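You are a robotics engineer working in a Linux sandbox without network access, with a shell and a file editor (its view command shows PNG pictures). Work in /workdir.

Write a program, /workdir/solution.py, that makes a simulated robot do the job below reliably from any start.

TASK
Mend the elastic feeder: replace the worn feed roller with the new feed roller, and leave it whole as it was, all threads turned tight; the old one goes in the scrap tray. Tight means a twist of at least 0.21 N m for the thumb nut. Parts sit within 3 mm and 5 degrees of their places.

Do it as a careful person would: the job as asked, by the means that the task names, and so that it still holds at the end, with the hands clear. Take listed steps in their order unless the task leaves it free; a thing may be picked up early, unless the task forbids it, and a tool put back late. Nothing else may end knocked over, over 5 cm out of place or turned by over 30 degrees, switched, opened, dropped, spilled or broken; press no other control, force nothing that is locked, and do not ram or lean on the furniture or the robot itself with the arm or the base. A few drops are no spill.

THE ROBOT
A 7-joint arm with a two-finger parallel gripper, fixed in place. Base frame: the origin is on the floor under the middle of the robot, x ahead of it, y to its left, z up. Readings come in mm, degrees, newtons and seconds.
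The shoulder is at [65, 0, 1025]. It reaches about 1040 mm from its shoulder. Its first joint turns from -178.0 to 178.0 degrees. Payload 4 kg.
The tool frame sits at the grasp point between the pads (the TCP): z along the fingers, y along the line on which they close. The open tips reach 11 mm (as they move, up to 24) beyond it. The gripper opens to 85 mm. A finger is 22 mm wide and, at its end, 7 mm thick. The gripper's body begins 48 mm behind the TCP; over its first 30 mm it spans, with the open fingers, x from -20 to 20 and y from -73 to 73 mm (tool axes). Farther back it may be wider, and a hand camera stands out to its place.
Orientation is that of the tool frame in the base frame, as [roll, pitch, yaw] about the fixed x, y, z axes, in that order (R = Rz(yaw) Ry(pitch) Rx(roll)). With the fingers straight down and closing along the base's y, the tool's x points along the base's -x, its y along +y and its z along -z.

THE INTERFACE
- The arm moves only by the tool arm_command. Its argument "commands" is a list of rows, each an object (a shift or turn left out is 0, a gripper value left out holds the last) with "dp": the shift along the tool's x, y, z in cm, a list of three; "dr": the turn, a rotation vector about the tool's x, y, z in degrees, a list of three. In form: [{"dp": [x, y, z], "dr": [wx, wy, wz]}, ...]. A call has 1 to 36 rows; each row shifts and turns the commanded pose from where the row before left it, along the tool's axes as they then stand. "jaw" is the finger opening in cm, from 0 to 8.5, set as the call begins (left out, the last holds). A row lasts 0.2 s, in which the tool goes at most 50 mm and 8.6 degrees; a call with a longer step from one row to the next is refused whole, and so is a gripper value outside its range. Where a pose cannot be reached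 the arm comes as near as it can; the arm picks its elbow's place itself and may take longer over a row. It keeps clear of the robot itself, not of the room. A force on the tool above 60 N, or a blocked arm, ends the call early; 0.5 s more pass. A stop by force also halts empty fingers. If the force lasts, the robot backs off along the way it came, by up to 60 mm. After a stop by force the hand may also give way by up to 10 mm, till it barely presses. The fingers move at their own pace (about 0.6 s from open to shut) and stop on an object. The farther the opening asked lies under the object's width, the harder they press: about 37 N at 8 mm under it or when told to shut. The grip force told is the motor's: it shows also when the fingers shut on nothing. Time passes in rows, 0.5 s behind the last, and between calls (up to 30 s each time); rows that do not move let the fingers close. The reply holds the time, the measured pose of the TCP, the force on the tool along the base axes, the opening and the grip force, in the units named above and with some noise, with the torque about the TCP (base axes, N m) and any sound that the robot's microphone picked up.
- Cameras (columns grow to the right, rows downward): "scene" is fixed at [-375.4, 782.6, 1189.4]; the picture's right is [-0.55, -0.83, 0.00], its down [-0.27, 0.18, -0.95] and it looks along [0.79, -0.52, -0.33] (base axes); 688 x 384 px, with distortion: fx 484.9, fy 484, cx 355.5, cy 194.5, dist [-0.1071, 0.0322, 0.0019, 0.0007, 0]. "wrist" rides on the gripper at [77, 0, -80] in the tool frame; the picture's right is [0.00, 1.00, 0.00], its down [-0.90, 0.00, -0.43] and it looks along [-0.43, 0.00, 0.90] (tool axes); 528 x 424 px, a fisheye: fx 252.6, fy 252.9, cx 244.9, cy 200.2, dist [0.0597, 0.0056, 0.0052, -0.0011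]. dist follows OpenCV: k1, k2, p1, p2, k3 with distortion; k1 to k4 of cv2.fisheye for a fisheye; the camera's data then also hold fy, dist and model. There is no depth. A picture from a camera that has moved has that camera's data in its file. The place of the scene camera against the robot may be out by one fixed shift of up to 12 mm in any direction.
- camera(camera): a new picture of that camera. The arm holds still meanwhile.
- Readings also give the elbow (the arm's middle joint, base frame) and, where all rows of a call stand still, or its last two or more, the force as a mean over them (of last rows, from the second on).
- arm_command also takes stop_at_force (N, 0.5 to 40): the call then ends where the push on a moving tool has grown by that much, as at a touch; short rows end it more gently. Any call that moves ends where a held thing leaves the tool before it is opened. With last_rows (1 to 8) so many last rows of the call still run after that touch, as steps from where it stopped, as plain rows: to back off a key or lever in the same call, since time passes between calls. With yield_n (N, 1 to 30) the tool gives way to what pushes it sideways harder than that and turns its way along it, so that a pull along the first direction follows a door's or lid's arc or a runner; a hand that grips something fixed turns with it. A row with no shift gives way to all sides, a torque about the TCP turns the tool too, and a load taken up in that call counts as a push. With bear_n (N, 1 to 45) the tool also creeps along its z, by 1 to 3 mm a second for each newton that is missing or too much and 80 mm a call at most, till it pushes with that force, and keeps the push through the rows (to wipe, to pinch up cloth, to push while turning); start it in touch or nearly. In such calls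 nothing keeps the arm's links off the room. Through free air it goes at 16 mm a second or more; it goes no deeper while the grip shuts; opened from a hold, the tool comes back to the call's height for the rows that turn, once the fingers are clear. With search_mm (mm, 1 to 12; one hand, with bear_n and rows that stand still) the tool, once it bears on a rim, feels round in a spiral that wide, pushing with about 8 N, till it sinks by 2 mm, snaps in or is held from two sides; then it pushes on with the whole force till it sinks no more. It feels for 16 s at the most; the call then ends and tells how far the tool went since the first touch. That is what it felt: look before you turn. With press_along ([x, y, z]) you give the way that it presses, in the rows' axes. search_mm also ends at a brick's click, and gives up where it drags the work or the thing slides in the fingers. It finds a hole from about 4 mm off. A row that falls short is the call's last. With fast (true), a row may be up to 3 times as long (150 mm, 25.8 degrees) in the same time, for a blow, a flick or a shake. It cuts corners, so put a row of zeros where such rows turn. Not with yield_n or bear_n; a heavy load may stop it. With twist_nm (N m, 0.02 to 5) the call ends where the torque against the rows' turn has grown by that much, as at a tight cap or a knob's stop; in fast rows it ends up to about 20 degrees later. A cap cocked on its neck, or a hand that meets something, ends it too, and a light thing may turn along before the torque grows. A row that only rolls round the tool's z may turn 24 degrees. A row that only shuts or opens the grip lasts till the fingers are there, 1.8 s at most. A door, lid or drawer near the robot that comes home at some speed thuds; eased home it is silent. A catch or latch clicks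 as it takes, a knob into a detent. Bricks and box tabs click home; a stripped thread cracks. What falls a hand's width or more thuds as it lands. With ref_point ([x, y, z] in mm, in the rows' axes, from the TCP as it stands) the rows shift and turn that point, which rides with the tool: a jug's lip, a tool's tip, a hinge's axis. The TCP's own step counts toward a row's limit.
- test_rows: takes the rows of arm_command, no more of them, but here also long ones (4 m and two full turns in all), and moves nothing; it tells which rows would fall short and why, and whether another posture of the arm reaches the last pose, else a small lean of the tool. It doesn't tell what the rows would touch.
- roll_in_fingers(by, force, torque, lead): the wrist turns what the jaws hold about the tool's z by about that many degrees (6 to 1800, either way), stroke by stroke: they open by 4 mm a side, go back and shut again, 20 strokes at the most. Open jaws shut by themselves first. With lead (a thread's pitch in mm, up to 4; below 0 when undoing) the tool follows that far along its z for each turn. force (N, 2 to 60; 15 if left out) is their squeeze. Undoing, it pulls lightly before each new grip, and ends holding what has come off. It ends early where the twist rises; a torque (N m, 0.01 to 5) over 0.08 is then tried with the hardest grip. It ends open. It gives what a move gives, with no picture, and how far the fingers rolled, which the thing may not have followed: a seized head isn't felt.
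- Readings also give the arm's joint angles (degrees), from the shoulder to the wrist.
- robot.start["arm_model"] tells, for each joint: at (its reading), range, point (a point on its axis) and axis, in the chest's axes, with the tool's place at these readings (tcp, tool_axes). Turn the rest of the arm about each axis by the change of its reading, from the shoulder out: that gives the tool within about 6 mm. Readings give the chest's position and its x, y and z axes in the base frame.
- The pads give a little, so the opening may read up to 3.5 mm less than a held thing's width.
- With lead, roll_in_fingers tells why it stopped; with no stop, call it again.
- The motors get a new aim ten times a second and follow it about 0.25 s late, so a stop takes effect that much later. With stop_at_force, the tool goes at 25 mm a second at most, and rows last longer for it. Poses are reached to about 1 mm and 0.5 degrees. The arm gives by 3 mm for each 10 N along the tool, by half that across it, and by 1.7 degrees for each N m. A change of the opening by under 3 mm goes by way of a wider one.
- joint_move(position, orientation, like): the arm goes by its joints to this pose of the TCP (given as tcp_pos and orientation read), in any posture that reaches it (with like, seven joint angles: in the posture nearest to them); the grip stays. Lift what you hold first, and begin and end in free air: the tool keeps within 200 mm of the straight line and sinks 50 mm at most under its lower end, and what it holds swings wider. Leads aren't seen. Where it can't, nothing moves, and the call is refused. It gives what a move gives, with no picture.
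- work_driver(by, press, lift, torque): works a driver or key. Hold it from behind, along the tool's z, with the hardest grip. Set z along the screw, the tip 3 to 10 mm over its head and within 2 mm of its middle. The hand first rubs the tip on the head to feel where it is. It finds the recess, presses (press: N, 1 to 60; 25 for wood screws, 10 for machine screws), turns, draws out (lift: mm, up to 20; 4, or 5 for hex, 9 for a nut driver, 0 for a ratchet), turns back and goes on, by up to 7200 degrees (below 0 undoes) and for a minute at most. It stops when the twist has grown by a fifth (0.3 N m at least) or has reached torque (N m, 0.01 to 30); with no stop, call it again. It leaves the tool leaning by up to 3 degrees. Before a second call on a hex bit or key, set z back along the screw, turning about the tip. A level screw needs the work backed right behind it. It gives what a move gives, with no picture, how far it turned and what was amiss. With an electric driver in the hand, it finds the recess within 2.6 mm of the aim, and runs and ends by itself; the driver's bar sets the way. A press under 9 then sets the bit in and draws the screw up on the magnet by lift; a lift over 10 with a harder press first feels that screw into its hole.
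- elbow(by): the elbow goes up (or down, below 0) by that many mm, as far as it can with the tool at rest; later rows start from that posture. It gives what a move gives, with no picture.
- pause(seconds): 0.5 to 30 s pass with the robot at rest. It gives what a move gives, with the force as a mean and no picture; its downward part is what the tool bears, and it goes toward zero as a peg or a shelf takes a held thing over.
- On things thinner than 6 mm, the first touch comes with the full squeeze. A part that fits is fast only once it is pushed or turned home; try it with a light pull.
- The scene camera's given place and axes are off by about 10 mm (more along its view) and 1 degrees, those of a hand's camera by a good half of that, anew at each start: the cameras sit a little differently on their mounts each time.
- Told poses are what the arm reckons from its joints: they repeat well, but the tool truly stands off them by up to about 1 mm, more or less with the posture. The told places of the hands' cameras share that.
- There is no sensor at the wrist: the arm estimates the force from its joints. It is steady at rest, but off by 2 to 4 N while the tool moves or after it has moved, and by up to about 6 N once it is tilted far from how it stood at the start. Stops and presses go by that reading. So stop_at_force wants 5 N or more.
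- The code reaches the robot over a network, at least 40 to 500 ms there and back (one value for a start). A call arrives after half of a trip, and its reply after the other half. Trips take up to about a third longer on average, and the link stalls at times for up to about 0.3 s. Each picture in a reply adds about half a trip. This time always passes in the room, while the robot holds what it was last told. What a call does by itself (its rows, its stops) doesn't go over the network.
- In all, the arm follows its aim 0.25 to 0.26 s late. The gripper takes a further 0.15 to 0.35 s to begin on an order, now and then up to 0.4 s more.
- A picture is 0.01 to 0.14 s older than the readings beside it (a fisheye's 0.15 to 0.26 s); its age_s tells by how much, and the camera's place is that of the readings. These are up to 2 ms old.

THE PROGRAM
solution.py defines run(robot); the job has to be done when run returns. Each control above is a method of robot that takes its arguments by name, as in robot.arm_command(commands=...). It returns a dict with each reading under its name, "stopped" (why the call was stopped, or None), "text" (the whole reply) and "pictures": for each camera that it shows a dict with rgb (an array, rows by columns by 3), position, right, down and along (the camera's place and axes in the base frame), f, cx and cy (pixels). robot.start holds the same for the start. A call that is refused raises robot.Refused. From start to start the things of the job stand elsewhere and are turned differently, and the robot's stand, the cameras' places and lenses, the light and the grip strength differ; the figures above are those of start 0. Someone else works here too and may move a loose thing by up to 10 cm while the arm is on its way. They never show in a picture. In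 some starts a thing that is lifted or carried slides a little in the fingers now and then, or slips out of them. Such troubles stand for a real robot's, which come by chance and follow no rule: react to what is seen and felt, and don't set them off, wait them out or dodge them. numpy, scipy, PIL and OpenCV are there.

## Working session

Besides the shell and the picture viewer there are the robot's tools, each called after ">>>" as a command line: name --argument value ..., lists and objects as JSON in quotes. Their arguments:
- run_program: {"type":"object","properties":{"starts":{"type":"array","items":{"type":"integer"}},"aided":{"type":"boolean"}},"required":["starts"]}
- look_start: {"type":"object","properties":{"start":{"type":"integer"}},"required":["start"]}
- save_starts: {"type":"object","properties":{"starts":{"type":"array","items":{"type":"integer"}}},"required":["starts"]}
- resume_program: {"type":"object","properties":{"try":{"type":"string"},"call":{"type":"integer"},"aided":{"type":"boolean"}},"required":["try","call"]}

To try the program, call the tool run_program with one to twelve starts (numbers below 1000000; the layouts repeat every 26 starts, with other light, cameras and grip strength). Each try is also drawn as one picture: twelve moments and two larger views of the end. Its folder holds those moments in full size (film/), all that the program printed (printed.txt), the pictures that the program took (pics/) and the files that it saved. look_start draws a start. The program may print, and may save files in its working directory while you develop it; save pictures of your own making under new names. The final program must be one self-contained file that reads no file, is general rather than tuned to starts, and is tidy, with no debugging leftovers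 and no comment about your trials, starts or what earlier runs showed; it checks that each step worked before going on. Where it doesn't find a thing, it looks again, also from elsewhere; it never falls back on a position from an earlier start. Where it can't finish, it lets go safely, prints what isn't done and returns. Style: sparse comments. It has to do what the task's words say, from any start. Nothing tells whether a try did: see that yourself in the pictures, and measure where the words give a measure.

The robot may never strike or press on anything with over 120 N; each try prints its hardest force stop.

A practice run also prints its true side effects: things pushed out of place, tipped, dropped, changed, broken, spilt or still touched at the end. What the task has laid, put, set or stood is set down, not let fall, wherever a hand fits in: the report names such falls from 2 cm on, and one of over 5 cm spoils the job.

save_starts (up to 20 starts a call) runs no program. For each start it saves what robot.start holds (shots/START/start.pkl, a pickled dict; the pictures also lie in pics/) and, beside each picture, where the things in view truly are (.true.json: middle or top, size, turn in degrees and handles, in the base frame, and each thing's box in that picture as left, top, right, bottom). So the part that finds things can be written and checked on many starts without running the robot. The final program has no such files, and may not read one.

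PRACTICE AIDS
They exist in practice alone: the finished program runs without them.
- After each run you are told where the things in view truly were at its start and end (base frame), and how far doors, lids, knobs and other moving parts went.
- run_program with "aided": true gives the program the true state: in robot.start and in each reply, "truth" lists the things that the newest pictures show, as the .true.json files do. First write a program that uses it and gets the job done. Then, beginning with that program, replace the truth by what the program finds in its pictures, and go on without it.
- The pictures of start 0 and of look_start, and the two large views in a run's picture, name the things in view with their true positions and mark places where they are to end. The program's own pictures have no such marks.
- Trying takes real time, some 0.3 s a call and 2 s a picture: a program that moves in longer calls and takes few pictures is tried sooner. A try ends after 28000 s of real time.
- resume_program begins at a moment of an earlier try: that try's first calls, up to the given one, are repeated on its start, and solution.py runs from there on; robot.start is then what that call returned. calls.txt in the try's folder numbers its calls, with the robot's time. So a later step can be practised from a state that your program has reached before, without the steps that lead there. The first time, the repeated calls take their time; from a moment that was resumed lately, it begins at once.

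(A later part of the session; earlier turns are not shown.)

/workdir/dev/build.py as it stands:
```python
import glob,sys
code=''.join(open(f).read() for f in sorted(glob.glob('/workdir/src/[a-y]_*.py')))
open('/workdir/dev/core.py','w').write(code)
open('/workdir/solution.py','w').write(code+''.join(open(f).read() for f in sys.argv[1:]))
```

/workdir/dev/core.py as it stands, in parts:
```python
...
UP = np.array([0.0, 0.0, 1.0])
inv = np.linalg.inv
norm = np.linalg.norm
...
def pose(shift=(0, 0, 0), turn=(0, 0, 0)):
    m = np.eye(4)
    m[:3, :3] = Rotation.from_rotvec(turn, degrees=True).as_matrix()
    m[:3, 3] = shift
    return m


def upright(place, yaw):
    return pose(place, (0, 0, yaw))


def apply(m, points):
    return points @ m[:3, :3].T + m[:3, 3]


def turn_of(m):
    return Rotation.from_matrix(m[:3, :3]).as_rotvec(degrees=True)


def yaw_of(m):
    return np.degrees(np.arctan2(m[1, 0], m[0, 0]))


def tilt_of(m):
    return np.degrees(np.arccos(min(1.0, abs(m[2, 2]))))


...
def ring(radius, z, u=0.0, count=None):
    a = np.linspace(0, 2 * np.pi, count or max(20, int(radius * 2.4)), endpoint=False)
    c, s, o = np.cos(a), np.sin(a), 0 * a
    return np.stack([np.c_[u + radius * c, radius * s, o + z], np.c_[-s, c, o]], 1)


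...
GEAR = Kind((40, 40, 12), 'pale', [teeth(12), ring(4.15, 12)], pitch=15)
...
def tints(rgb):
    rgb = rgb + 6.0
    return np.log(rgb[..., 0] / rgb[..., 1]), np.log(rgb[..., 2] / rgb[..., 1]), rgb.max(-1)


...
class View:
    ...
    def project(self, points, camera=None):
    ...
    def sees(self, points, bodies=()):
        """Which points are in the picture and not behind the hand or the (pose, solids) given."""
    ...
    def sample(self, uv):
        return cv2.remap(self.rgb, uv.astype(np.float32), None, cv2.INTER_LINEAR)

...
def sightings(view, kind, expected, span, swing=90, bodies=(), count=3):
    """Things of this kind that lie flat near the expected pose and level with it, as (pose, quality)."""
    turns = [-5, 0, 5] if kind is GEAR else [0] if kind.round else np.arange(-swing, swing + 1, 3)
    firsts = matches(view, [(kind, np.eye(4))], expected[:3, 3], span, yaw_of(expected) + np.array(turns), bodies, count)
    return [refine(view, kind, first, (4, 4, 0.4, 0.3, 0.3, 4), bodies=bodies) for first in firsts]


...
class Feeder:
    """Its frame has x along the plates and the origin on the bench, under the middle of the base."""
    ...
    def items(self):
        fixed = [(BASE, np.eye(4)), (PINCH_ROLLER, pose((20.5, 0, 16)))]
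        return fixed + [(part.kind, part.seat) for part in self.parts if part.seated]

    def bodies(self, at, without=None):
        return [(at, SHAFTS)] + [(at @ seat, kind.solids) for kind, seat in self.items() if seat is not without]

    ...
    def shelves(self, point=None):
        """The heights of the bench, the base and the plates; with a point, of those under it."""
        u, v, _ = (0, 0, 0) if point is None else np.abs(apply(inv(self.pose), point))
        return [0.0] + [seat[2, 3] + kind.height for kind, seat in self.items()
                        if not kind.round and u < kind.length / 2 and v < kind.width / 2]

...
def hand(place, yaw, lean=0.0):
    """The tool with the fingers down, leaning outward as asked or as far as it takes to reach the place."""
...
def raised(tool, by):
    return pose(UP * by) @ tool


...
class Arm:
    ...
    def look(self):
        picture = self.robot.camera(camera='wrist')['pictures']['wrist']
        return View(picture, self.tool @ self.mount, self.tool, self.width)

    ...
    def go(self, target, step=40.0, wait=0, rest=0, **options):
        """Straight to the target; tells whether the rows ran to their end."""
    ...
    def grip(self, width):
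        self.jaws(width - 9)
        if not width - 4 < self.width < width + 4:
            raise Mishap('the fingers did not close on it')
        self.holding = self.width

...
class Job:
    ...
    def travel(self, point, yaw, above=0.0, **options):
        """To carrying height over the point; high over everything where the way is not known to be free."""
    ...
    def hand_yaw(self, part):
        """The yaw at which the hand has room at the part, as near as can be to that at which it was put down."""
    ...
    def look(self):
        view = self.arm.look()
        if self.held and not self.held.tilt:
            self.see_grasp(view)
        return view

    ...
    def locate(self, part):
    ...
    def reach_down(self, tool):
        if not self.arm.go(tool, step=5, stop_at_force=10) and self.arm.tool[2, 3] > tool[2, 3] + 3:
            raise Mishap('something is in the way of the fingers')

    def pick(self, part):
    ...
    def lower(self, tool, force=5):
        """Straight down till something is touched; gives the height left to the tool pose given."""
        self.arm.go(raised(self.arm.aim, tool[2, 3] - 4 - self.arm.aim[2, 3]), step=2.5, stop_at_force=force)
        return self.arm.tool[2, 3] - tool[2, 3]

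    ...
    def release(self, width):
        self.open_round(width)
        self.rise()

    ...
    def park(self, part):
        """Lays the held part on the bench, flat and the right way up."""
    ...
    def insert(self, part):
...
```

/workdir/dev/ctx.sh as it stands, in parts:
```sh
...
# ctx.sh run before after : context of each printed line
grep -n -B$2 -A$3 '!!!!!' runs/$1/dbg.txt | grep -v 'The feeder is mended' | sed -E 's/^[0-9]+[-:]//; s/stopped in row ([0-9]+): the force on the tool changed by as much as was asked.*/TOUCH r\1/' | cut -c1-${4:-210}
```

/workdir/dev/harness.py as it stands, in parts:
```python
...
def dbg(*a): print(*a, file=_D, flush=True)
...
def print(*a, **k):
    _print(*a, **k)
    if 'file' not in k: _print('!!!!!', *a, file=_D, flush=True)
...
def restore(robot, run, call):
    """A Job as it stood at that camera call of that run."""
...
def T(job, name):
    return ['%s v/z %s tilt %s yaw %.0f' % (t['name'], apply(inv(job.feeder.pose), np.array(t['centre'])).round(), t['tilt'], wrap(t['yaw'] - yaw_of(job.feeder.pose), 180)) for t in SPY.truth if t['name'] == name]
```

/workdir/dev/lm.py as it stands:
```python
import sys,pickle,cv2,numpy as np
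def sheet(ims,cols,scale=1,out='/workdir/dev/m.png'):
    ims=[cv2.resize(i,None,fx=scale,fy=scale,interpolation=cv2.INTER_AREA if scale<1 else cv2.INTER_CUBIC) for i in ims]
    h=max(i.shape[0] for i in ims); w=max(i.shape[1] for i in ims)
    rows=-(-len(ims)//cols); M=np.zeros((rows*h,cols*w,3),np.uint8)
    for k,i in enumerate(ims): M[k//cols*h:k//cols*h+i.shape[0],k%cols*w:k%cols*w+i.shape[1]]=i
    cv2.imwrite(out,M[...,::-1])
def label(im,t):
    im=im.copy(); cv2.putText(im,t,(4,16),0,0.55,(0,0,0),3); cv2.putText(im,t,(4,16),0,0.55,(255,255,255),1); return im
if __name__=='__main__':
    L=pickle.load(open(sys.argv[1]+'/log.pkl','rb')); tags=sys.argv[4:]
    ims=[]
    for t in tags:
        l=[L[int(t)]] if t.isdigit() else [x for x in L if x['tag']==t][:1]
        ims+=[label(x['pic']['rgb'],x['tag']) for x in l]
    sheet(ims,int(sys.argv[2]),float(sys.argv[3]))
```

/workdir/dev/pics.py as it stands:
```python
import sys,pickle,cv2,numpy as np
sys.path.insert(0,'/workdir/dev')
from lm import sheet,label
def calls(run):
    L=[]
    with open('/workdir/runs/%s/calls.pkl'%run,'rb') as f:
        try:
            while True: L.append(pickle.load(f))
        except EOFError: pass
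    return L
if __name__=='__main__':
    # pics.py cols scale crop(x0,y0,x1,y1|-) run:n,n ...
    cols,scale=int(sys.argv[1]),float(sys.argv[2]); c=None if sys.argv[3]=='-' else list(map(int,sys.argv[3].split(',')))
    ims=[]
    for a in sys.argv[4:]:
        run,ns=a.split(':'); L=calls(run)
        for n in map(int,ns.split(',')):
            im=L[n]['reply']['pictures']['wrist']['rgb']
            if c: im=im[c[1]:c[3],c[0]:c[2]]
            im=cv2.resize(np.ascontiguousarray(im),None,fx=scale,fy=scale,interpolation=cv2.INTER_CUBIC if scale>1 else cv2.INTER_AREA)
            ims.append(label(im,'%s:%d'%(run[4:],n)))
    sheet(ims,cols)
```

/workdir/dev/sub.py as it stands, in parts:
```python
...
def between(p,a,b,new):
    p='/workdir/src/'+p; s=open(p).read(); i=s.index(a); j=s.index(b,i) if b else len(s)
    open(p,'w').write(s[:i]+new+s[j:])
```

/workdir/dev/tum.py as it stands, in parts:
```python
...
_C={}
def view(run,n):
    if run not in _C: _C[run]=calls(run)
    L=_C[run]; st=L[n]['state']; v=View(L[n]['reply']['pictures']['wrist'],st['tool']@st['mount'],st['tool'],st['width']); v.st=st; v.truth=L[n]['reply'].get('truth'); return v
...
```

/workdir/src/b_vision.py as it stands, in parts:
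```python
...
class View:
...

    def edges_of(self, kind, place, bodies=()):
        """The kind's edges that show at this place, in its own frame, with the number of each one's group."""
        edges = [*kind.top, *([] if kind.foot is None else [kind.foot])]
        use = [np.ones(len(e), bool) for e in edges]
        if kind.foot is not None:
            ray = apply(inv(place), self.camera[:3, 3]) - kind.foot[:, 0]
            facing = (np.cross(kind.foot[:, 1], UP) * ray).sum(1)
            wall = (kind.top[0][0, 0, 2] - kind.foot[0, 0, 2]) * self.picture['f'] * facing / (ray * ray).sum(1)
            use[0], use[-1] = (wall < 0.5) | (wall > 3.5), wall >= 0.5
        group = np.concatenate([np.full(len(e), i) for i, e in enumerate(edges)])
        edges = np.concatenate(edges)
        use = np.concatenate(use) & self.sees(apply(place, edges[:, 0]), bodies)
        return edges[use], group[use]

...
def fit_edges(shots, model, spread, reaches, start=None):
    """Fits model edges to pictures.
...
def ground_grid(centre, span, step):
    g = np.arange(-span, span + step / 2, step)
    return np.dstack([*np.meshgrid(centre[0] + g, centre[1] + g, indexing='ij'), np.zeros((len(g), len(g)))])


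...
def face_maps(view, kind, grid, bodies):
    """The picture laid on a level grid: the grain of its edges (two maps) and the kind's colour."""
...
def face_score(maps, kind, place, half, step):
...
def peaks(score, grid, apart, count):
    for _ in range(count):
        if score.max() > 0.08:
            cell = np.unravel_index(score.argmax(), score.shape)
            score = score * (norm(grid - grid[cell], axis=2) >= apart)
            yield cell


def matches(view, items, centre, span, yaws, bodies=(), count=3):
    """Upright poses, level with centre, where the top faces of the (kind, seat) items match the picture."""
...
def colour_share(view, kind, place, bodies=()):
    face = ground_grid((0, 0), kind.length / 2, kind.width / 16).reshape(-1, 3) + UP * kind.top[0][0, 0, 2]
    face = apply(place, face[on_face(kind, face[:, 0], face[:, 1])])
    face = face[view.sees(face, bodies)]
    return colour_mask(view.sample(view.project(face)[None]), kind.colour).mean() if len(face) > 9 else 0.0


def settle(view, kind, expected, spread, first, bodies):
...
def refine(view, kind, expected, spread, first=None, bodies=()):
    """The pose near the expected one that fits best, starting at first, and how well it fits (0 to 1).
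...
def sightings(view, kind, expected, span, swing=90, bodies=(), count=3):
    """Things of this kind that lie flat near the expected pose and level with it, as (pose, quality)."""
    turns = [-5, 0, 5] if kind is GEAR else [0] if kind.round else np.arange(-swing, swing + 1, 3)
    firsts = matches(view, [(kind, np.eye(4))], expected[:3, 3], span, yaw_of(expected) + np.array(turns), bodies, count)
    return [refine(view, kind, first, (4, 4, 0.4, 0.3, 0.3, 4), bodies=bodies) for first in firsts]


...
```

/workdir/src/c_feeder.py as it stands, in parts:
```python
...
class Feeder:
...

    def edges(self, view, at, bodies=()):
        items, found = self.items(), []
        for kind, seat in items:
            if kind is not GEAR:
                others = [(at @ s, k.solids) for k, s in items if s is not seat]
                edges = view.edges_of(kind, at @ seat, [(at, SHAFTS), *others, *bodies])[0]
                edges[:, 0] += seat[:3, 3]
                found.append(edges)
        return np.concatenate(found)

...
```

View /workdir/dev/m.png

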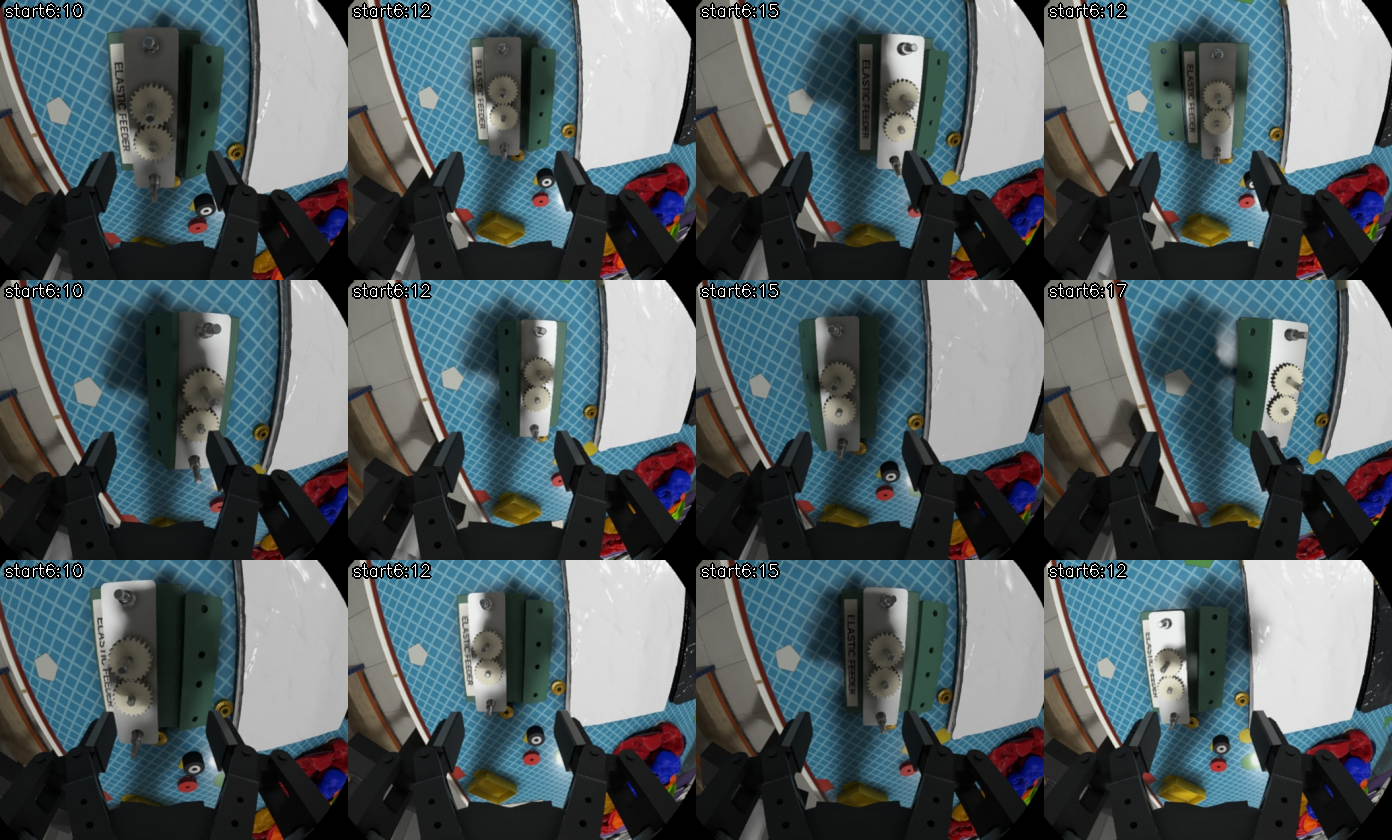

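```bash
cd /workdir; for f in runs/*/dbg.txt; do grep -H -B1 -E "!!!!!.*(slipped from|slid in)" $f | grep -v "^--" | sed 's/runs\///; s/\/dbg.txt//' | cut -c1-210; done | head -60; grep -A12 "===== take off the bearing" runs/014_start*/dbg.txt | head -20 | cut -c1-220
```

```text
014_start25-185 502 park/travel/move n=12 [727.6, 119.0, 846.0] [180.0, -0.3, 91.1] F [0.0, 0.5, 0.4] w 28.8 j7 68  {'heard': 'thud'} 
014_start25:!!!!! gear: it slipped from the fingers; trying again
014_start38- 35 84 park/set_down n=22 sf=9 [718.6, -45.5, 743.3] [179.7, 0.1, 96.4] F [-0.9, -1.1, 5.8] w 36.7 j7 84 stopped in row 22: the force on the tool changed by as much as was asked; the commanded pose 
014_start38:!!!!! hand wheel: it slipped from the fingers; trying again
014_start38-100 358 park/travel/move n=19 [679.5, 60.6, 850.7] [179.9, 0.4, 137.4] F [0.5, -2.3, 1.0] w 23.5 j7 101 stopped in row 10: the held thing left the tool; the commanded pose is now the measured one {'
014_start38:!!!!! thumb nut: it slipped from the fingers; trying again
014_start38-259 703 fasten/pick/rise n=8 [690.2, 56.5, 835.7] [-179.9, -0.1, -40.1] F [-1.8, 0.3, 0.3] w 20.9 j7 -59 stopped in row 8: the held thing left the tool; the commanded pose is now the measured one  
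014_start38:!!!!! thumb nut: it slipped from the fingers; trying again
014_start43-113 384 park/set_down n=22 sf=9 [506.0, 33.2, 794.2] [179.8, 0.1, 123.4] F [2.5, 0.0, -0.1] w 43.3 j7 73 stopped in row 12: the held thing left the tool; the commanded pose is now the measured one  
014_start43:!!!!! top plate: it slipped from the fingers; trying again
014_start43-209 614 pick/rise n=8 [381.4, 408.9, 828.5] [179.8, -0.5, 63.4] F [2.8, 0.9, 0.4] w 43.3 j7 -1 stopped in row 8: the held thing left the tool; the commanded pose is now the measured one  
014_start43:!!!!! bearing plate: it slipped from the fingers; trying again
019_start4-158 456 park/set_down n=22 sf=9 [320.1, 466.8, 737.7] [179.8, 0.1, -70.7] F [0.1, -1.1, 2.3] w 42.9 j7 -153 stopped in row 22: the held thing left the tool; the commanded pose is now the measured one
019_start4:!!!!! bearing plate: it slipped from the fingers; trying again
019_start6-170 476 pick/rise n=21 sf=14 [653.9, -25.6, 836.3] [-179.9, -0.2, 34.8] F [-0.6, 0.7, 0.3] w 30.4 j7 3 stopped in row 17: the held thing left the tool; the commanded pose is now the measured one  
019_start6:!!!!! worn feed roller: it slipped from the fingers; trying again
runs/014_start1/dbg.txt:===== take off the bearing plate real 643
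runs/014_start1/dbg.txt-162 441 vantages/travel/move n=8 jaw=6.6 [455.3, -486.9, 846.2] [-180.0, 0.1, -12.7] F [-0.7, 0.5, -1.3] w 65.7 j7 14   
runs/014_start1/dbg.txt-163 pic vantages/look/look
runs/014_start1/dbg.txt-     # track True q0.66 [ 455.8 -486.4  704.2] 167.0 true [456.0, -487.0, 754.0] err [-0.2  0.6  0.7] yaw 167.0/167.0 tilt 0 
runs/014_start1/dbg.txt-     # recognise bearing plate q0.61 [ 455.6 -486.5  755. ] true [456.0, -487.0, 758.0] err [-0.4  0.6  1. ] yaw 167.0/167.0 tilt 0 
runs/014_start1/dbg.txt-164 442 pick/travel/move n=3 [455.9, -486.4, 846.3] [179.9, 0.1, -12.7] F [-0.5, 0.8, -1.6] w 65.7 j7 14   
runs/014_start1/dbg.txt-165 446 pick/reach_down n=15 sf=10 [455.2, -487.1, 775.5] [179.9, 0.1, -12.7] F [-1.6, 1.3, 0.7] w 65.7 j7 12   
runs/014_start1/dbg.txt-166 447 pick/grip/jaws n=1 jaw=4.3 [455.3, -486.9, 776.6] [-180.0, 0.1, -12.7] F [0.6, 1.9, 1.4] w 51.9 j7 12   
runs/014_start1/dbg.txt-167 450 pick/rise n=14 sf=14 [455.8, -486.0, 844.8] [179.9, 0.0, -12.7] F [-0.9, 1.1, -2.4] w 51.9 j7 14   
runs/014_start1/dbg.txt-     # spot [ 135.7 -624.3  704.2] -103 cost 379 
runs/014_start1/dbg.txt-168 453 park/travel/move n=13 [135.1, -624.5, 845.1] [-180.0, -0.5, -102.9] F [-1.0, 1.8, -2.6] w 51.9 j7 -38   
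runs/014_start1/dbg.txt-169 pic park/look/look
runs/014_start1/dbg.txt-     # see_grasp bearing plate q0.55 off [ 0.4 -0.3 -0.6] rot [ 0.   0.  -0.3] true [135.0, -625.0, 827.0] err [ 0.2 -0.1  0.8] yaw 77.0/-103.2 tilt 1 
--
runs/014_start25/dbg.txt:===== take off the bearing plate real 719
runs/014_start25/dbg.txt-190 512 vantages/travel/move n=12 jaw=6.6 [513.1, 423.1, 847.6] [180.0, -0.1, 60.9] F [-0.5, 0.6, 0.0] w 65.9 j7 1   
runs/014_start25/dbg.txt-191 513 vantages/travel/move n=3 jaw=6.6 [511.7, 422.4, 845.5] [-179.9, -0.1, 60.9] F [0.3, 0.1, -0.5] w 65.9 j7 0   
runs/014_start25/dbg.txt-192 pic vantages/look/look
runs/014_start25/dbg.txt-     # track True q0.71 [511.8 423.1 703.9] -118.9 true [512.0, 424.0, 754.0] err [-0.2 -0.9  0.4] yaw -119.0/-118.9 tilt 0 
runs/014_start25/dbg.txt-     # recognise bearing plate q0.63 [511.9 422.9 754.6] true [512.0, 423.0, 758.0] err [-0.1 -0.1  0.6] yaw -119.0/-119.0 tilt 0 
```

```bash
cd /workdir; cat > dev/x_end.py <<'EOF'
def run(robot):
    job = restore(robot, '019_start6', 151); f, arm = job.feeder, job.arm
    for part in (f.bearing, f.top):
        if part is f.bearing: job.pick(part); job.park(part)
        job.locate(part)
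        p = apply(part.place, np.array([82, 0, 0.])); yaw = job.hand_yaw(part)
        job.travel(p, yaw, jaw=6.6); job.reach_down(hand(p + UP * part.kind.depth, yaw)); arm.grip(52)
        low = arm.aim
        arm.go(raised(low, 60), step=15, rest=3); arm.look(); dbg('# UP', T(job, part.name))
        arm.go(raised(low, 120), step=15, rest=10); arm.go(pose((0, 60, 0)) @ arm.aim); arm.go(raised(low, 120), rest=10); arm.look(); dbg('# UP2', T(job, part.name))
        job.lower(low); job.release(52)
EOF
python dev/build.py dev/harness.py dev/x_end.py
```

```text
(no output)
```

>>> resume_program --try "019_start6" --call 151 --aided true

```text
start 6: the program ran to its end; ended at 543 s after 43 calls; force stops 0; side effects: none; picture: runs/028_start6/film.png
truly, at the start (base frame, mm): elastic feeder base middle [635.0, -39.0, 754.0], turned -145.0 degrees; feed roller middle [532.0, -220.0, 719.0], turned -154.0 degrees; pinch roller middle [618.0, -51.0, 735.0], turned -145.0 degrees; bearing plate middle [635.0, -39.0, 758.0], turned -145.0 degrees; top plate middle [635.0, -39.0, 781.0], turned -145.0 degrees; hand wheel middle [652.0, -27.0, 794.0], turned -145.0 degrees; thumb nut middle [699.0, 6.0, 792.0], turned -145.0 degrees; thumb nut middle [571.0, -83.0, 792.0], turned -145.0 degrees; worn feed roller middle [652.0, -27.0, 735.0], turned -145.0 degrees; scrap top [292.0, -251.0, 708.0], turned -95.0 degrees
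truly, at the end (base frame, mm): elastic feeder base middle [635.0, -39.0, 754.0], turned -145.0 degrees; feed roller middle [532.0, -220.0, 719.0], turned -154.0 degrees; pinch roller middle [618.0, -51.0, 735.0], turned -145.0 degrees; bearing plate middle [468.0, -106.0, 708.0], turned -100.0 degrees; gear middle [598.0, 156.0, 710.0], turned 140.0 degrees; gear middle [401.0, -265.0, 710.0], turned -174.0 degrees; top plate middle [586.0, 76.0, 708.0], turned -145.0 degrees; hand wheel middle [466.0, -262.0, 713.0], turned -145.0 degrees; thumb nut middle [649.0, -186.0, 711.0], turned 144.0 degrees; thumb nut middle [547.0, -130.0, 711.0], turned -156.0 degrees; worn feed roller middle [652.0, -27.0, 735.0], turned -145.0 degrees; scrap top [292.0, -251.0, 708.0], turned -95.0 degrees; iron plug middle [785.0, 191.0, 725.0], turned 45.0 degrees; poly mailer middle [834.0, -226.0, 734.0], its own corners [[776.0, -460.0, 733.0], [1071.0, -190.0, 735.0], [891.0, 8.0, 733.0], [596.0, -262.0, 733.0]], 100% lying open; banded mailer bundle middle [835.0, -227.0, 718.0], turned 41.0 degrees
```

```bash
cd /workdir; grep -E "# UP|lower|reach_down|grip" runs/028_start6/dbg.txt | cut -c1-200
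```

```text
  2 441 pick/reach_down n=15 sf=10 [636.4, -38.0, 777.1] [179.8, -0.1, 34.6] F [0.3, -0.8, -2.2] w 65.6 j7 -1   
  3 442 pick/grip/jaws n=1 jaw=4.3 [636.1, -38.1, 777.1] [179.9, -0.1, 34.6] F [-0.8, -0.7, -1.0] w 52.0 j7 -1   
  8 456 park/set_down/lower n=6 sf=5 [467.1, -104.5, 727.0] [179.7, 0.0, 79.5] F [0.1, -0.7, -2.6] w 52.0 j7 28 stopped in row 6: the force on the tool changed by as much as was asked; the commanded p
     # lower left 0.0 
 14 468 reach_down n=25 sf=10 [483.1, -24.4, 726.8] [179.8, 0.0, 79.6] F [-0.8, 1.0, -0.8] w 66.4 j7 18   
 15 469 grip/jaws n=1 jaw=4.3 [483.0, -24.6, 727.0] [179.8, 0.1, 79.5] F [-1.0, 1.7, -0.7] w 52.0 j7 18   
# UP ['bearing plate v/z [176. -41.  52.] tilt 8 yaw 45']
# UP2 ['bearing plate v/z [176. -42. 108.] tilt 10 yaw 45']
 22 487 lower n=36 sf=5 [483.4, -24.4, 757.7] [179.7, 0.6, 79.5] F [-0.7, 1.5, 0.6] w 52.0 j7 20   
 23 490 lower n=14 sf=5 [483.4, -24.8, 726.9] [179.7, 0.1, 79.6] F [-0.1, -0.8, -0.4] w 52.0 j7 18 stopped in row 14: the force on the tool changed by as much as was asked; the commanded pose now lies
     # lower left 0.0 (8s)
 32 516 reach_down n=25 sf=10 [653.2, 123.8, 726.7] [-179.9, 0.4, 34.8] F [1.0, 0.3, 0.6] w 66.9 j7 -12   
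 33 517 grip/jaws n=1 jaw=4.3 [653.2, 123.9, 726.6] [-179.9, 0.4, 34.8] F [1.4, 0.3, 1.3] w 52.0 j7 -12   
# UP ['top plate v/z [ -24. -122.   62.] tilt 1 yaw 0']
# UP2 ['top plate v/z [ -24. -122.  122.] tilt 1 yaw 0']
 40 535 lower n=36 sf=5 [653.6, 124.2, 756.8] [-179.8, 0.1, 34.8] F [-0.1, -0.2, -0.5] w 52.0 j7 -12   
 41 539 lower n=14 sf=5 [653.2, 124.2, 726.6] [-179.9, 0.5, 34.8] F [0.5, -0.2, -0.8] w 52.0 j7 -12 stopped in row 14: the force on the tool changed by as much as was asked; the commanded pose now lie
     # lower left -0.2 (9s)
```

```bash
cd /workdir; cp -r src dev/src_028; cat > /tmp/e1.py <<'EOF'
import sys; sys.path.insert(0,'/workdir/dev')
from sub import *
between('b_vision.py','def matches(','def colour_share(','''def matches(view, items, plane, span, turns, bodies=(), count=3):
    """Poses on the plane, within span of its origin, where the top faces of the (kind, seat) items match the picture."""
    size = max(abs(seat[0, 3]) + np.hypot(kind.length, 0 if kind.round else kind.width) / 2 for kind, seat in items)
    step = float(np.clip(norm((view.camera - plane)[:3, 3]) / 230, 0.6, 1.6)) * (1 if size < 30 else 1.5)
    half = int(size / step) + 5
    grid = ground_grid((0, 0), span + half * step, step)
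    maps = [face_maps(view, kind, apply(plane, grid + UP * (seat[2, 3] + kind.height)), bodies) for kind, seat in items]
    best, best_turn = np.zeros(grid.shape[:2]), np.zeros(grid.shape[:2])
    for turn in turns:
        score = np.mean([face_score(m, kind, upright((0, 0, 0), turn) @ seat, half, step)
                         for m, (kind, seat) in zip(maps, items)], 0)
        best_turn[score > best] = turn
        best = np.maximum(best, score)
    best[norm(grid, axis=2) > span] = 0
    return [plane @ upright(grid[cell], best_turn[cell]) for cell in peaks(best, grid, 6, count)]


''')
EOF
cat dev/sub.py; grep -n "matches(\|refine(\|settle(\|sightings(" src/*.py dev/harness.py | cut -c1-170
```

```text
def sub(p,*pairs):
    p='/workdir/src/'+p; s=open(p).read()
    for a,b in pairs:
        assert s.count(a)==1,(s.count(a),a)
        s=s.replace(a,b)
    open(p,'w').write(s)
def between(p,a,b,new):
    p='/workdir/src/'+p; s=open(p).read(); i=s.index(a); j=s.index(b,i) if b else len(s)
    open(p,'w').write(s[:i]+new+s[j:])
src/b_vision.py:195:def matches(view, items, centre, span, yaws, bodies=(), count=3):
src/b_vision.py:219:def settle(view, kind, expected, spread, first, bodies):
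src/b_vision.py:238:def refine(view, kind, expected, spread, first=None, bodies=()):
src/b_vision.py:248:        return settle(view, kind, expected @ turn, spread, first @ turn, bodies)
src/b_vision.py:256:def sightings(view, kind, expected, span, swing=90, bodies=(), count=3):
src/b_vision.py:259:    firsts = matches(view, [(kind, np.eye(4))], expected[:3, 3], span, yaw_of(expected) + np.array(turns), bodies, count)
src/b_vision.py:260:    return [refine(view, kind, first, (4, 4, 0.4, 0.3, 0.3, 4), bodies=bodies) for first in firsts]
src/c_feeder.py:87:        return best_of(self.fit(view, at, bodies, rise) for at in matches(view, showing, centre, span, yaws, bodies))
src/f_setup.py:28:    found = sightings(view, WHEEL, pose(np.r_[view.camera[:2, 3], level + wheel]), 480)
src/g_job.py:80:        firsts = [usual, *matches(view, [(kind, np.eye(4))], usual[:3, 3], 12,
src/g_job.py:84:        (place, quality), *other = (best_of(refine(view, shape, usual, (6, 0.4, 6, 0.2, 5, 1), first) for first in firsts)
src/g_job.py:144:            return [refine(view, kind, feeder.pose @ part.seat @ pose(UP * rise), (0.7, 0.7, 3, 1, 1, 0.4), bodies=bodies)
src/g_job.py:149:            return [s for s in sightings(view, kind, near, span, swing, bodies) if self.may_lie(part, s[0][:3, 3])]
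src/g_job.py:163:                  for place, quality in sightings(view, part.kind, pose(np.r_[view.camera[:2, 3], self.bench.level]), 500, 90, bodies, 5)
src/g_job.py:165:        return ranked([(place, sum(refine(view, part.kind, place, spread, bodies=bodies)[1] ** 2 for view in views))
```

```bash
cd /workdir; cat >> /tmp/e1.py <<'EOF'
between('b_vision.py','def settle(','def refine(','''def settle(views, kind, expected, spread, first, bodies, rounds=((3, 2), (2, 1.5, 1.5))):
    top = pose(UP * kind.height)

    def placed(x):
        return expected @ top @ pose(x[:3], x[3:]) @ inv(top)

    place = first
    offset = inv(expected @ top) @ place @ top
    x = np.r_[offset[:3, 3], turn_of(offset)]
    for reaches in rounds:
        shown = [(view, *view.edges_of(kind, place, bodies)) for view in views if view.faces(place @ top)]
        shots = [(view, edges) for view, edges, _ in shown if len(edges) >= 16]
        if len(shots) < min(len(views), 2):
            return place, 0.0
        x, found = fit_edges(shots, lambda x: [(view.camera, placed(x)) for view, _ in shots], spread, reaches, x)
        place = placed(x)
    group = np.concatenate([group for _, _, group in shown if len(group) >= 16])
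    shares = [found[group == i].sum() / max((group == i).sum(), 0.4 * len(e) * len(shots)) for i, e in enumerate(kind.top)]
    return place, np.prod(shares) ** (1 / len(shares)) * np.mean([colour_share(view, kind, place, bodies) for view, _ in shots])


''')
sub('b_vision.py',('return settle(view, kind,','return settle([view], kind,'),
('''    """Things of this kind that lie flat near the expected pose and level with it, as (pose, quality)."""''','''    """Things of this kind that lie near the expected pose and in its plane, as (pose, quality)."""'''),
('expected[:3, 3], span, yaw_of(expected) + np.array(turns), bodies, count)','expected, span, turns, bodies, count)'),
('''    def edges_of(self''','''    def faces(self, plane):
        eye = apply(inv(plane), self.camera[:3, 3])
        return eye[2] > 0.3 * norm(eye)

    def edges_of(self'''))
sub('c_feeder.py',('matches(view, showing, centre, span','matches(view, showing, pose(centre), span'))
sub('g_job.py',('''usual[:3, 3], 12,
                                  yaw_of(usual) + np.array([-5, 0, 5] if kind is GEAR else [0]), count=2)]''','''usual, 12, [-5, 0, 5] if kind is GEAR else [0], count=2)]'''))
sub('c_feeder.py',('''    def edges(self, view, at''','''    def ramps(self):
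        """Poses of a plate that leans on the base's edge, or from the base on what stands on it."""
        upper = (26, 58) if self.bearing.seated else (20, 46)
        for (v, z), rolls in (((56, 16), (20, 30, 42)), (upper, (45, 57, 70))):
            for side in (0, 180):
                for roll in rolls:
                    yield self.pose @ pose(turn=UP * side) @ pose((0, v, z), (-roll, 0, 0)) @ pose((0, 15, 0))

    def edges(self, view, at'''))
EOF
python /tmp/e1.py; python dev/build.py; grep -E " pic |recognise" runs/019_start3/dbg.txt | sed -n '/^11[0-9]/,+1p' | cut -c1-150 | head -20;  awk 'NR>=408 && NR<=432' runs/019_start4/dbg.txt | grep -E " pic |recognise" | cut -c1-170; awk 'NR>=459 && NR<=480' runs/019_start8/dbg.txt | grep -E " pic |recognise" | cut -c1-170
```

```text
113 pic vantages/look/look
     # recognise top plate q0.32 NONE (4s)
115 pic vantages/look/look
     # recognise top plate q0.32 NONE 
118 pic vantages/look/look
     # recognise top plate q0.30 NONE 
276 pic vantages/look/look
     # recognise top plate q0.32 NONE (3s)
278 pic vantages/look/look
     # recognise top plate q0.46 [534.3 454.6 704. ] true [536.0, 452.0, 716.0] err - yaw -26.0/-26.1 tilt 19 
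284 pic vantages/look/look
     # recognise top plate q0.38 NONE (4s)
300 pic vantages/look/look
     # recognise top plate q0.45 [459.  -74.5 704.2] true [458.0, -74.0, 716.0] err - yaw -156.0/24.4 tilt 18 (4s)
306 pic vantages/look/look
     # recognise top plate q0.42 [459.1 -74.6 704.2] true [458.0, -74.0, 716.0] err - yaw -156.0/24.1 tilt 18 (4s)
```

```bash
cd /workdir; cat > dev/t_ramp.py <<'EOF'
from tum import *
import time,sys
np.set_printoptions(precision=0,suppress=True)
PC=[('022_start6',(10,12,15)),('023_start6',(10,12,16,18)),('024_start6',(10,12,15)),('025_start6',(10,12,15,17)),('026_start6',(10,12,17)),('027_start6',(10,12,15)),('019_start3',(113,115,118)),('019_start4',(276,278))]
def scene(run,ns,name='top plate'):
    V=[view(run,n) for n in ns]; f=Feeder(); f.pose=V[-1].st['feeder']
    for p,(r,pl) in zip(f.parts,V[0].st['parts']): p.rise,p.place=r,pl
    part=[p for p in f.parts if p.name==name][0]; part.rise=None
    t=[t for v in V for t in v.truth if t['name']==name][0]
    return V,f,part,t
if __name__=='__main__':
  for run,ns in PC:
    V,f,part,tr=scene(run,ns); kind=part.kind; bodies=f.bodies(f.pose); t=time.time()
    print(run,apply(inv(f.pose),np.array(tr['centre'])),tr['tilt'])
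    firsts=[s for v in V for r in f.ramps() if v.faces(r) for s in sightings(v,kind,r,40,9,bodies,1)]
    t1=time.time()-t; n=len(firsts)
    firsts+=[s for v in V for sh in f.shelves() for s in sightings(v,kind,raised(f.pose,sh),140,90,bodies,2)]
    t2=time.time()-t
    res=[(i,q0,*settle(V,kind,p,(6,6,6,12,6,4),p,bodies,((5,4),(3,2),(2,1.5,1.5)))) for i,(p,q0) in enumerate(firsts) if q0>0.1]
    last=None
    for i,q0,p,q in sorted(res,key=lambda r:-r[3]):
        c=apply(inv(f.pose)@p,UP*4)
        if q>0.25 and (last is None or norm(c-last)>4): print('   ','ramp' if i<n else 'flat','q0 %.2f q %.2f'%(q0,q),c,'tilt %.0f'%tilt_of(p)); last=c
    print('   ',len(res),'%.1f %.1f %.1fs'%(t1,t2,time.time()-t))
EOF
cd dev; python t_ramp.py
```

```text
022_start6 [15. 65. 15.] 28
    ramp q0 0.79 q 0.83 [12. 65. 15.] tilt 28
    ramp q0 0.35 q 0.37 [ 1. 35. 48.] tilt 56
    ramp q0 0.32 q 0.35 [12. 64. 16.] tilt 47
    flat q0 0.28 q 0.34 [21. 65.  8.] tilt 18
    flat q0 0.13 q 0.34 [11. 60. 13.] tilt 8
    flat q0 0.20 q 0.34 [12. 63.  7.] tilt 9
    ramp q0 0.27 q 0.30 [13. 67. 18.] tilt 37
    flat q0 0.27 q 0.28 [11. 53. 19.] tilt 3
    flat q0 0.30 q 0.28 [25. 64.  4.] tilt 7
    ramp q0 0.30 q 0.27 [-7. 40. 48.] tilt 46
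    36 2.6 11.0 12.8s
023_start6 [ -8. -87.   3.] 180
    ramp q0 0.32 q 0.68 [-10. -88.   3.] tilt 0
    flat q0 0.30 q 0.44 [-10. -87.  10.] tilt 8
    flat q0 0.32 q 0.36 [ 48. -87.   3.] tilt 1
    flat q0 0.29 q 0.36 [-13. -84.  16.] tilt 12
    ramp q0 0.28 q 0.33 [-10. -87.   3.] tilt 19
    flat q0 0.24 q 0.29 [-15. -82.  19.] tilt 7
    flat q0 0.27 q 0.27 [-67. -89.   3.] tilt 1
    flat q0 0.31 q 0.27 [-13. -82.  18.] tilt 6
    ramp q0 0.20 q 0.27 [ -9. -86.   1.] tilt 26
    flat q0 0.26 q 0.26 [ -1. -88.   6.] tilt 9
    50 3.3 14.6 17.9s
024_start6 [ 9. 81. 11.] 162
    flat q0 0.37 q 0.78 [ 7. 81. 11.] tilt 18
    flat q0 0.27 q 0.46 [65. 81. 11.] tilt 18
    flat q0 0.15 q 0.32 [-92.  82.  10.] tilt 18
    ramp q0 0.16 q 0.30 [ 6. 75. 10.] tilt 39
    ramp q0 0.20 q 0.27 [ 6. 77.  5.] tilt 34
    flat q0 0.25 q 0.25 [ 7. 72. 20.] tilt 5
    33 2.8 11.8 13.6s
025_start6 [  2. -42.  39.] 57
    ramp q0 0.62 q 0.62 [  1. -42.  39.] tilt 57
    37 3.3 14.3 16.5s
026_start6 [-6. 67. 15.] 24
    ramp q0 0.61 q 0.76 [-7. 66. 15.] tilt 24
    flat q0 0.32 q 0.32 [-9. 58.  4.] tilt 3
    ramp q0 0.28 q 0.31 [-2. 33. 53.] tilt 74
    flat q0 0.23 q 0.25 [-9. 54. 18.] tilt 7
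    flat q0 0.28 q 0.25 [52. 67. 14.] tilt 5
    ramp q0 0.24 q 0.25 [-10.  32.  47.] tilt 72
    36 2.5 10.9 12.7s
027_start6 [  3. -98.   3.] 0
    ramp q0 0.34 q 0.65 [  1. -99.   4.] tilt 1
    flat q0 0.30 q 0.41 [  1. -98.  11.] tilt 6
    ramp q0 0.24 q 0.38 [  1. -97.   2.] tilt 12
    ramp q0 0.28 q 0.31 [-3. 35. 45.] tilt 56
    flat q0 0.30 q 0.28 [  3. -98.  15.] tilt 9
    ramp q0 0.23 q 0.28 [  2. -97.   1.] tilt 30
    flat q0 0.26 q 0.27 [-56. -99.   5.] tilt 1
    ramp q0 0.25 q 0.25 [-16.  35.  46.] tilt 57
    36 2.6 11.1 12.9s
019_start3 [-8. 66. 15.] 27
    ramp q0 0.40 q 0.71 [-9. 66. 15.] tilt 27
    ramp q0 0.24 q 0.29 [-1. 63. 34.] tilt 40
    ramp q0 0.14 q 0.26 [-8. 58. 17.] tilt 51
    flat q0 0.15 q 0.26 [11. 53. 59.] tilt 11
    35 2.4 10.5 12.5s
019_start4 [ 2. 79. 12.] 19
    ramp q0 0.69 q 0.71 [ 2. 80. 11.] tilt 18
    flat q0 0.25 q 0.33 [ 5. 53. 17.] tilt 5
    ramp q0 0.19 q 0.26 [ 1. 52. 44.] tilt 20
    flat q0 0.24 q 0.26 [15. 80. 19.] tilt 12
    ramp q0 0.22 q 0.25 [ 1. 53. 40.] tilt 29
    flat q0 0.19 q 0.25 [58. 80.  5.] tilt 14
    24 1.6 7.0 7.9s
```

```bash
cd /workdir; sed -n '192,213p' runs/019_start3/dbg.txt | cut -c1-200; tail -3 runs/019_start3/calls.txt | cut -c1-400; sed -n '452,475p' runs/019_start6/dbg.txt | cut -c1-200
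```

```text
135 pic vantages/look/look
     # recognise top plate q0.27 NONE 
136 436 travel/travel/move n=2 [366.3, 471.9, 926.4] [-180.0, 0.0, 10.2] F [-0.3, 0.0, 0.2] w 66.4 j7 -44   
137 438 travel/travel/move n=3 jaw=6.6 [366.4, 472.1, 886.4] [179.9, 0.0, 10.2] F [0.2, -0.7, 0.9] w 66.4 j7 -44   
138 pic vantages/look/look
     # recognise top plate q0.32 NONE 
139 443 travel/travel/move n=6 jaw=6.6 [343.1, 599.7, 886.2] [179.9, 0.1, 10.2] F [0.1, -1.8, 0.1] w 66.4 j7 -52   
140 pic vantages/look/look
     # recognise top plate q0.31 NONE 
     # ranked 0.5 []
     # find_near False top plate rise None tilt 0 true [349.0, 537.0, 719.0] err - yaw 10.0/10.2 tilt 27 (24s)
141 448 locate/survey/move n=4 [343.7, 600.3, 1024.5] [-179.3, -0.7, 10.2] F [-1.5, -0.4, -1.1] w 66.4 j7 -53   
142 453 locate/survey/swing  [457.3, 46.1, 1025.1] [180.0, -13.9, 6.5] F [-0.8, -1.7, 1.5] w 66.4 j7 -2   
143 454 survey/swing/move n=3 [457.2, 45.9, 1024.9] [180.0, -13.9, 6.5] F [0.3, -2.2, 0.1] w 66.4 j7 -2   
144 pic locate/survey/look
145 458 locate/survey/swing  [334.8, 291.2, 1024.9] [179.9, -14.0, 46.6] F [-1.2, 0.1, 0.1] w 66.4 j7 -3   
146 459 survey/swing/move n=3 [335.1, 290.3, 1025.1] [179.9, -14.0, 46.5] F [0.7, -2.4, 1.0] w 66.4 j7 -3   
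147 pic locate/survey/look
148 462 locate/survey/swing  [153.0, 389.4, 1025.1] [-180.0, -13.7, 76.7] F [-2.2, 0.2, -1.7] w 66.4 j7 -3   
149 464 survey/swing/move n=3 [153.2, 389.4, 1024.9] [-179.9, -13.7, 76.6] F [-1.4, -0.2, -1.4] w 66.4 j7 -3   
150 pic locate/survey/look
!!!!! Stopped: it found no way there; nothing moved. Not done: take off the top plate; take off the gear; take off the gear; take off the bearing plate; put the worn roller in the tray; fit the new fe
149 463.9 s arm_command
150 464.3 s camera
151 466.3 s arm_command
289 695 pick/rise n=8 [599.6, 155.7, 847.8] [180.0, -0.1, -40.1] F [0.5, -0.5, -0.3] w 39.2 j7 -76   
290 698 vantages/travel/move n=9 [653.3, -27.4, 847.9] [-180.0, -0.2, 34.4] F [0.3, -0.3, -2.4] w 39.2 j7 10   
     # DROP gear at [-20.5   0.  142.3]
291 699 vantages/travel/jaws n=1 jaw=4.6 [653.2, -27.2, 847.8] [180.0, -0.1, 34.9] F [0.5, 0.4, -1.6] w 46.4 j7 11   
292 701 vantages/travel/move n=6 [653.2, -27.2, 847.9] [180.0, -0.1, 34.9] F [0.3, 0.4, -2.0] w 46.4 j7 11   
!!!!! gear: it slipped (test); trying again
293 703 recover/release/open_round n=5 jaw=6.04 [653.2, -27.2, 847.9] [180.0, -0.1, 34.9] F [0.7, 0.2, -1.9] w 60.5 j7 11   
     # hand_yaw gear 35 (was -40.29105424658405) az -3 
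294 704 travel/travel/move n=3 jaw=5.4 [652.8, -28.2, 848.0] [180.0, -0.1, 34.9] F [1.3, -0.3, -1.2] w 54.4 j7 11   
295 pic vantages/look/look
     # track True q0.60 [636.2 -38.3 705. ] -145.2 true [635.0, -39.0, 754.0] err [1.2 0.7 1.5] yaw -145.0/-145.2 tilt 0 
     # recognise gear q0.50 [653.  -26.6 763.1] true [652.0, -27.0, 768.0] err [1.  0.4 1.1] yaw -146.0/-145.8 tilt 0 
     # find_near True gear rise 0.0 tilt 0 true [652.0, -27.0, 768.0] err [1.1 0.4 1. ] yaw -146.0/-145.2 tilt 0 
296 706 travel/travel/move n=3 jaw=5.4 [652.9, -27.2, 847.9] [180.0, -0.1, 34.9] F [-0.6, -0.1, -0.2] w 54.4 j7 11   
297 709 pick/reach_down n=13 sf=10 [653.2, -27.3, 787.6] [180.0, -0.1, 34.9] F [0.1, 0.8, 0.0] w 54.4 j7 9   
298 711 pick/grip/jaws n=1 jaw=3.1 [653.2, -27.0, 788.4] [180.0, -0.1, 34.9] F [0.0, 0.6, 0.3] w 39.2 j7 9   
299 714 pick/rise n=13 sf=14 [653.1, -27.1, 848.3] [180.0, -0.1, 34.9] F [-0.6, -0.5, -0.7] w 39.2 j7 11   
300 715 travel/travel/move n=3 [653.1, -27.2, 847.9] [180.0, -0.1, 34.9] F [-0.8, -0.8, -1.0] w 39.2 j7 11   
301 pic vantages/look/look
     # see_grasp gear q0.00 off [-0.3  0.1  1.3] rot [-0.   0.  -1.4] true [652.0, -28.0, 828.0] err [0.9 0.6 0.3] yaw -147.0/33.5 tilt 0 
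     # track True q0.61 [636.5 -38.1 705. ] -145.3 true [635.0, -39.0, 754.0] err [1.5 0.9 1.5] yaw -145.0/-145.3 tilt 0 
302 717 insert/move n=3 [653.5, -27.4, 843.2] [-180.0, -0.1, 35.9] F [-0.2, -0.7, 0.3] w 39.2 j7 12   
303 719 insert/lower n=24 sf=5 [653.2, -27.0, 828.9] [-180.0, -0.1, 35.9] F [-1.1, 0.1, -2.2] w 39.2 j7 11 stopped in row 9: the force on the tool changed by as much as was asked; the commanded pose n
     # lower left 40.3 
```

```bash
cd /workdir/dev; cat > t_col.py <<'EOF'
from tum import *
import glob,os,tum
for run in sorted(os.path.basename(p) for p in glob.glob('/workdir/runs/01[49]_*')):
    L=calls(run); tum._C.clear(); tum._C[run]=L; out={}
    for n,e in enumerate(L):
        if e['name']!='camera' or not e['state'] or e['state']['feeder'] is None: continue
        for t in e['reply'].get('truth') or []:
            if t['name'] in('worn feed roller','feed roller') and t['tilt']<3 and (t['centre'][2]<730) and n%2==0:
                v=view(run,n); P=pose(np.array(t['centre'])-UP*15); pts=apply(P,ring(16,30)[:,0]); pts=pts[v.sees(pts)]
                if len(pts)>20 and norm(v.camera[:3,3]-P[:3,3])<350:
                    r,b,l=tints(v.sample(v.project(pts)[None])); out.setdefault(t['name'],[]).append([np.median(r),np.median(b),np.median(r-b),np.median(l)])
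    print(run,'  '.join('%s n%d r-b %s light %s'%(k[:4],len(a),np.percentile(np.array(a)[:,2],[10,50,90]).round(2),np.percentile(np.array(a)[:,3],[10,50,90]).round()) for k,a in sorted(out.items())))
EOF
python t_col.py
```

```text
014_start1 feed n6 r-b [-0.02  0.01  0.04] light [43. 59. 66.]  worn n5 r-b [0.06 0.24 0.25] light [ 87. 149. 154.]
014_start25 feed n6 r-b [-0.01  0.02  0.07] light [ 44.  63. 151.]  worn n8 r-b [0.27 0.28 0.31] light [129. 172. 180.]
014_start30 feed n5 r-b [-0.01 -0.01  0.  ] light [45. 83. 96.]  worn n5 r-b [0.23 0.24 0.25] light [102. 188. 190.]
014_start31 feed n2 r-b [-0.14 -0.12 -0.09] light [31. 45. 59.]
014_start34 feed n4 r-b [0.   0.02 0.1 ] light [36. 55. 95.]  worn n4 r-b [0.23 0.24 0.26] light [ 78. 106. 150.]
014_start38 feed n5 r-b [-0.02 -0.01  0.06] light [36. 69. 79.]  worn n2 r-b [0.23 0.24 0.26] light [ 83. 109. 136.]
014_start43 feed n8 r-b [-0.12 -0.07 -0.04] light [34. 53. 66.]  worn n2 r-b [0.19 0.2  0.21] light [134. 136. 138.]
014_start45 feed n10 r-b [-0.07 -0.04 -0.02] light [47. 53. 64.]  worn n3 r-b [0.27 0.27 0.27] light [ 68. 127. 128.]
019_start3 feed n8 r-b [-0.01 -0.    0.02] light [63. 64. 66.]
019_start4 feed n7 r-b [0.   0.01 0.03] light [65. 74. 89.]  worn n1 r-b [0.27 0.27 0.27] light [76. 76. 76.]
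019_start6 feed n4 r-b [-0.01  0.02  0.02] light [40. 52. 59.]
019_start8 feed n4 r-b [0.09 0.11 0.14] light [32. 41. 64.]
```

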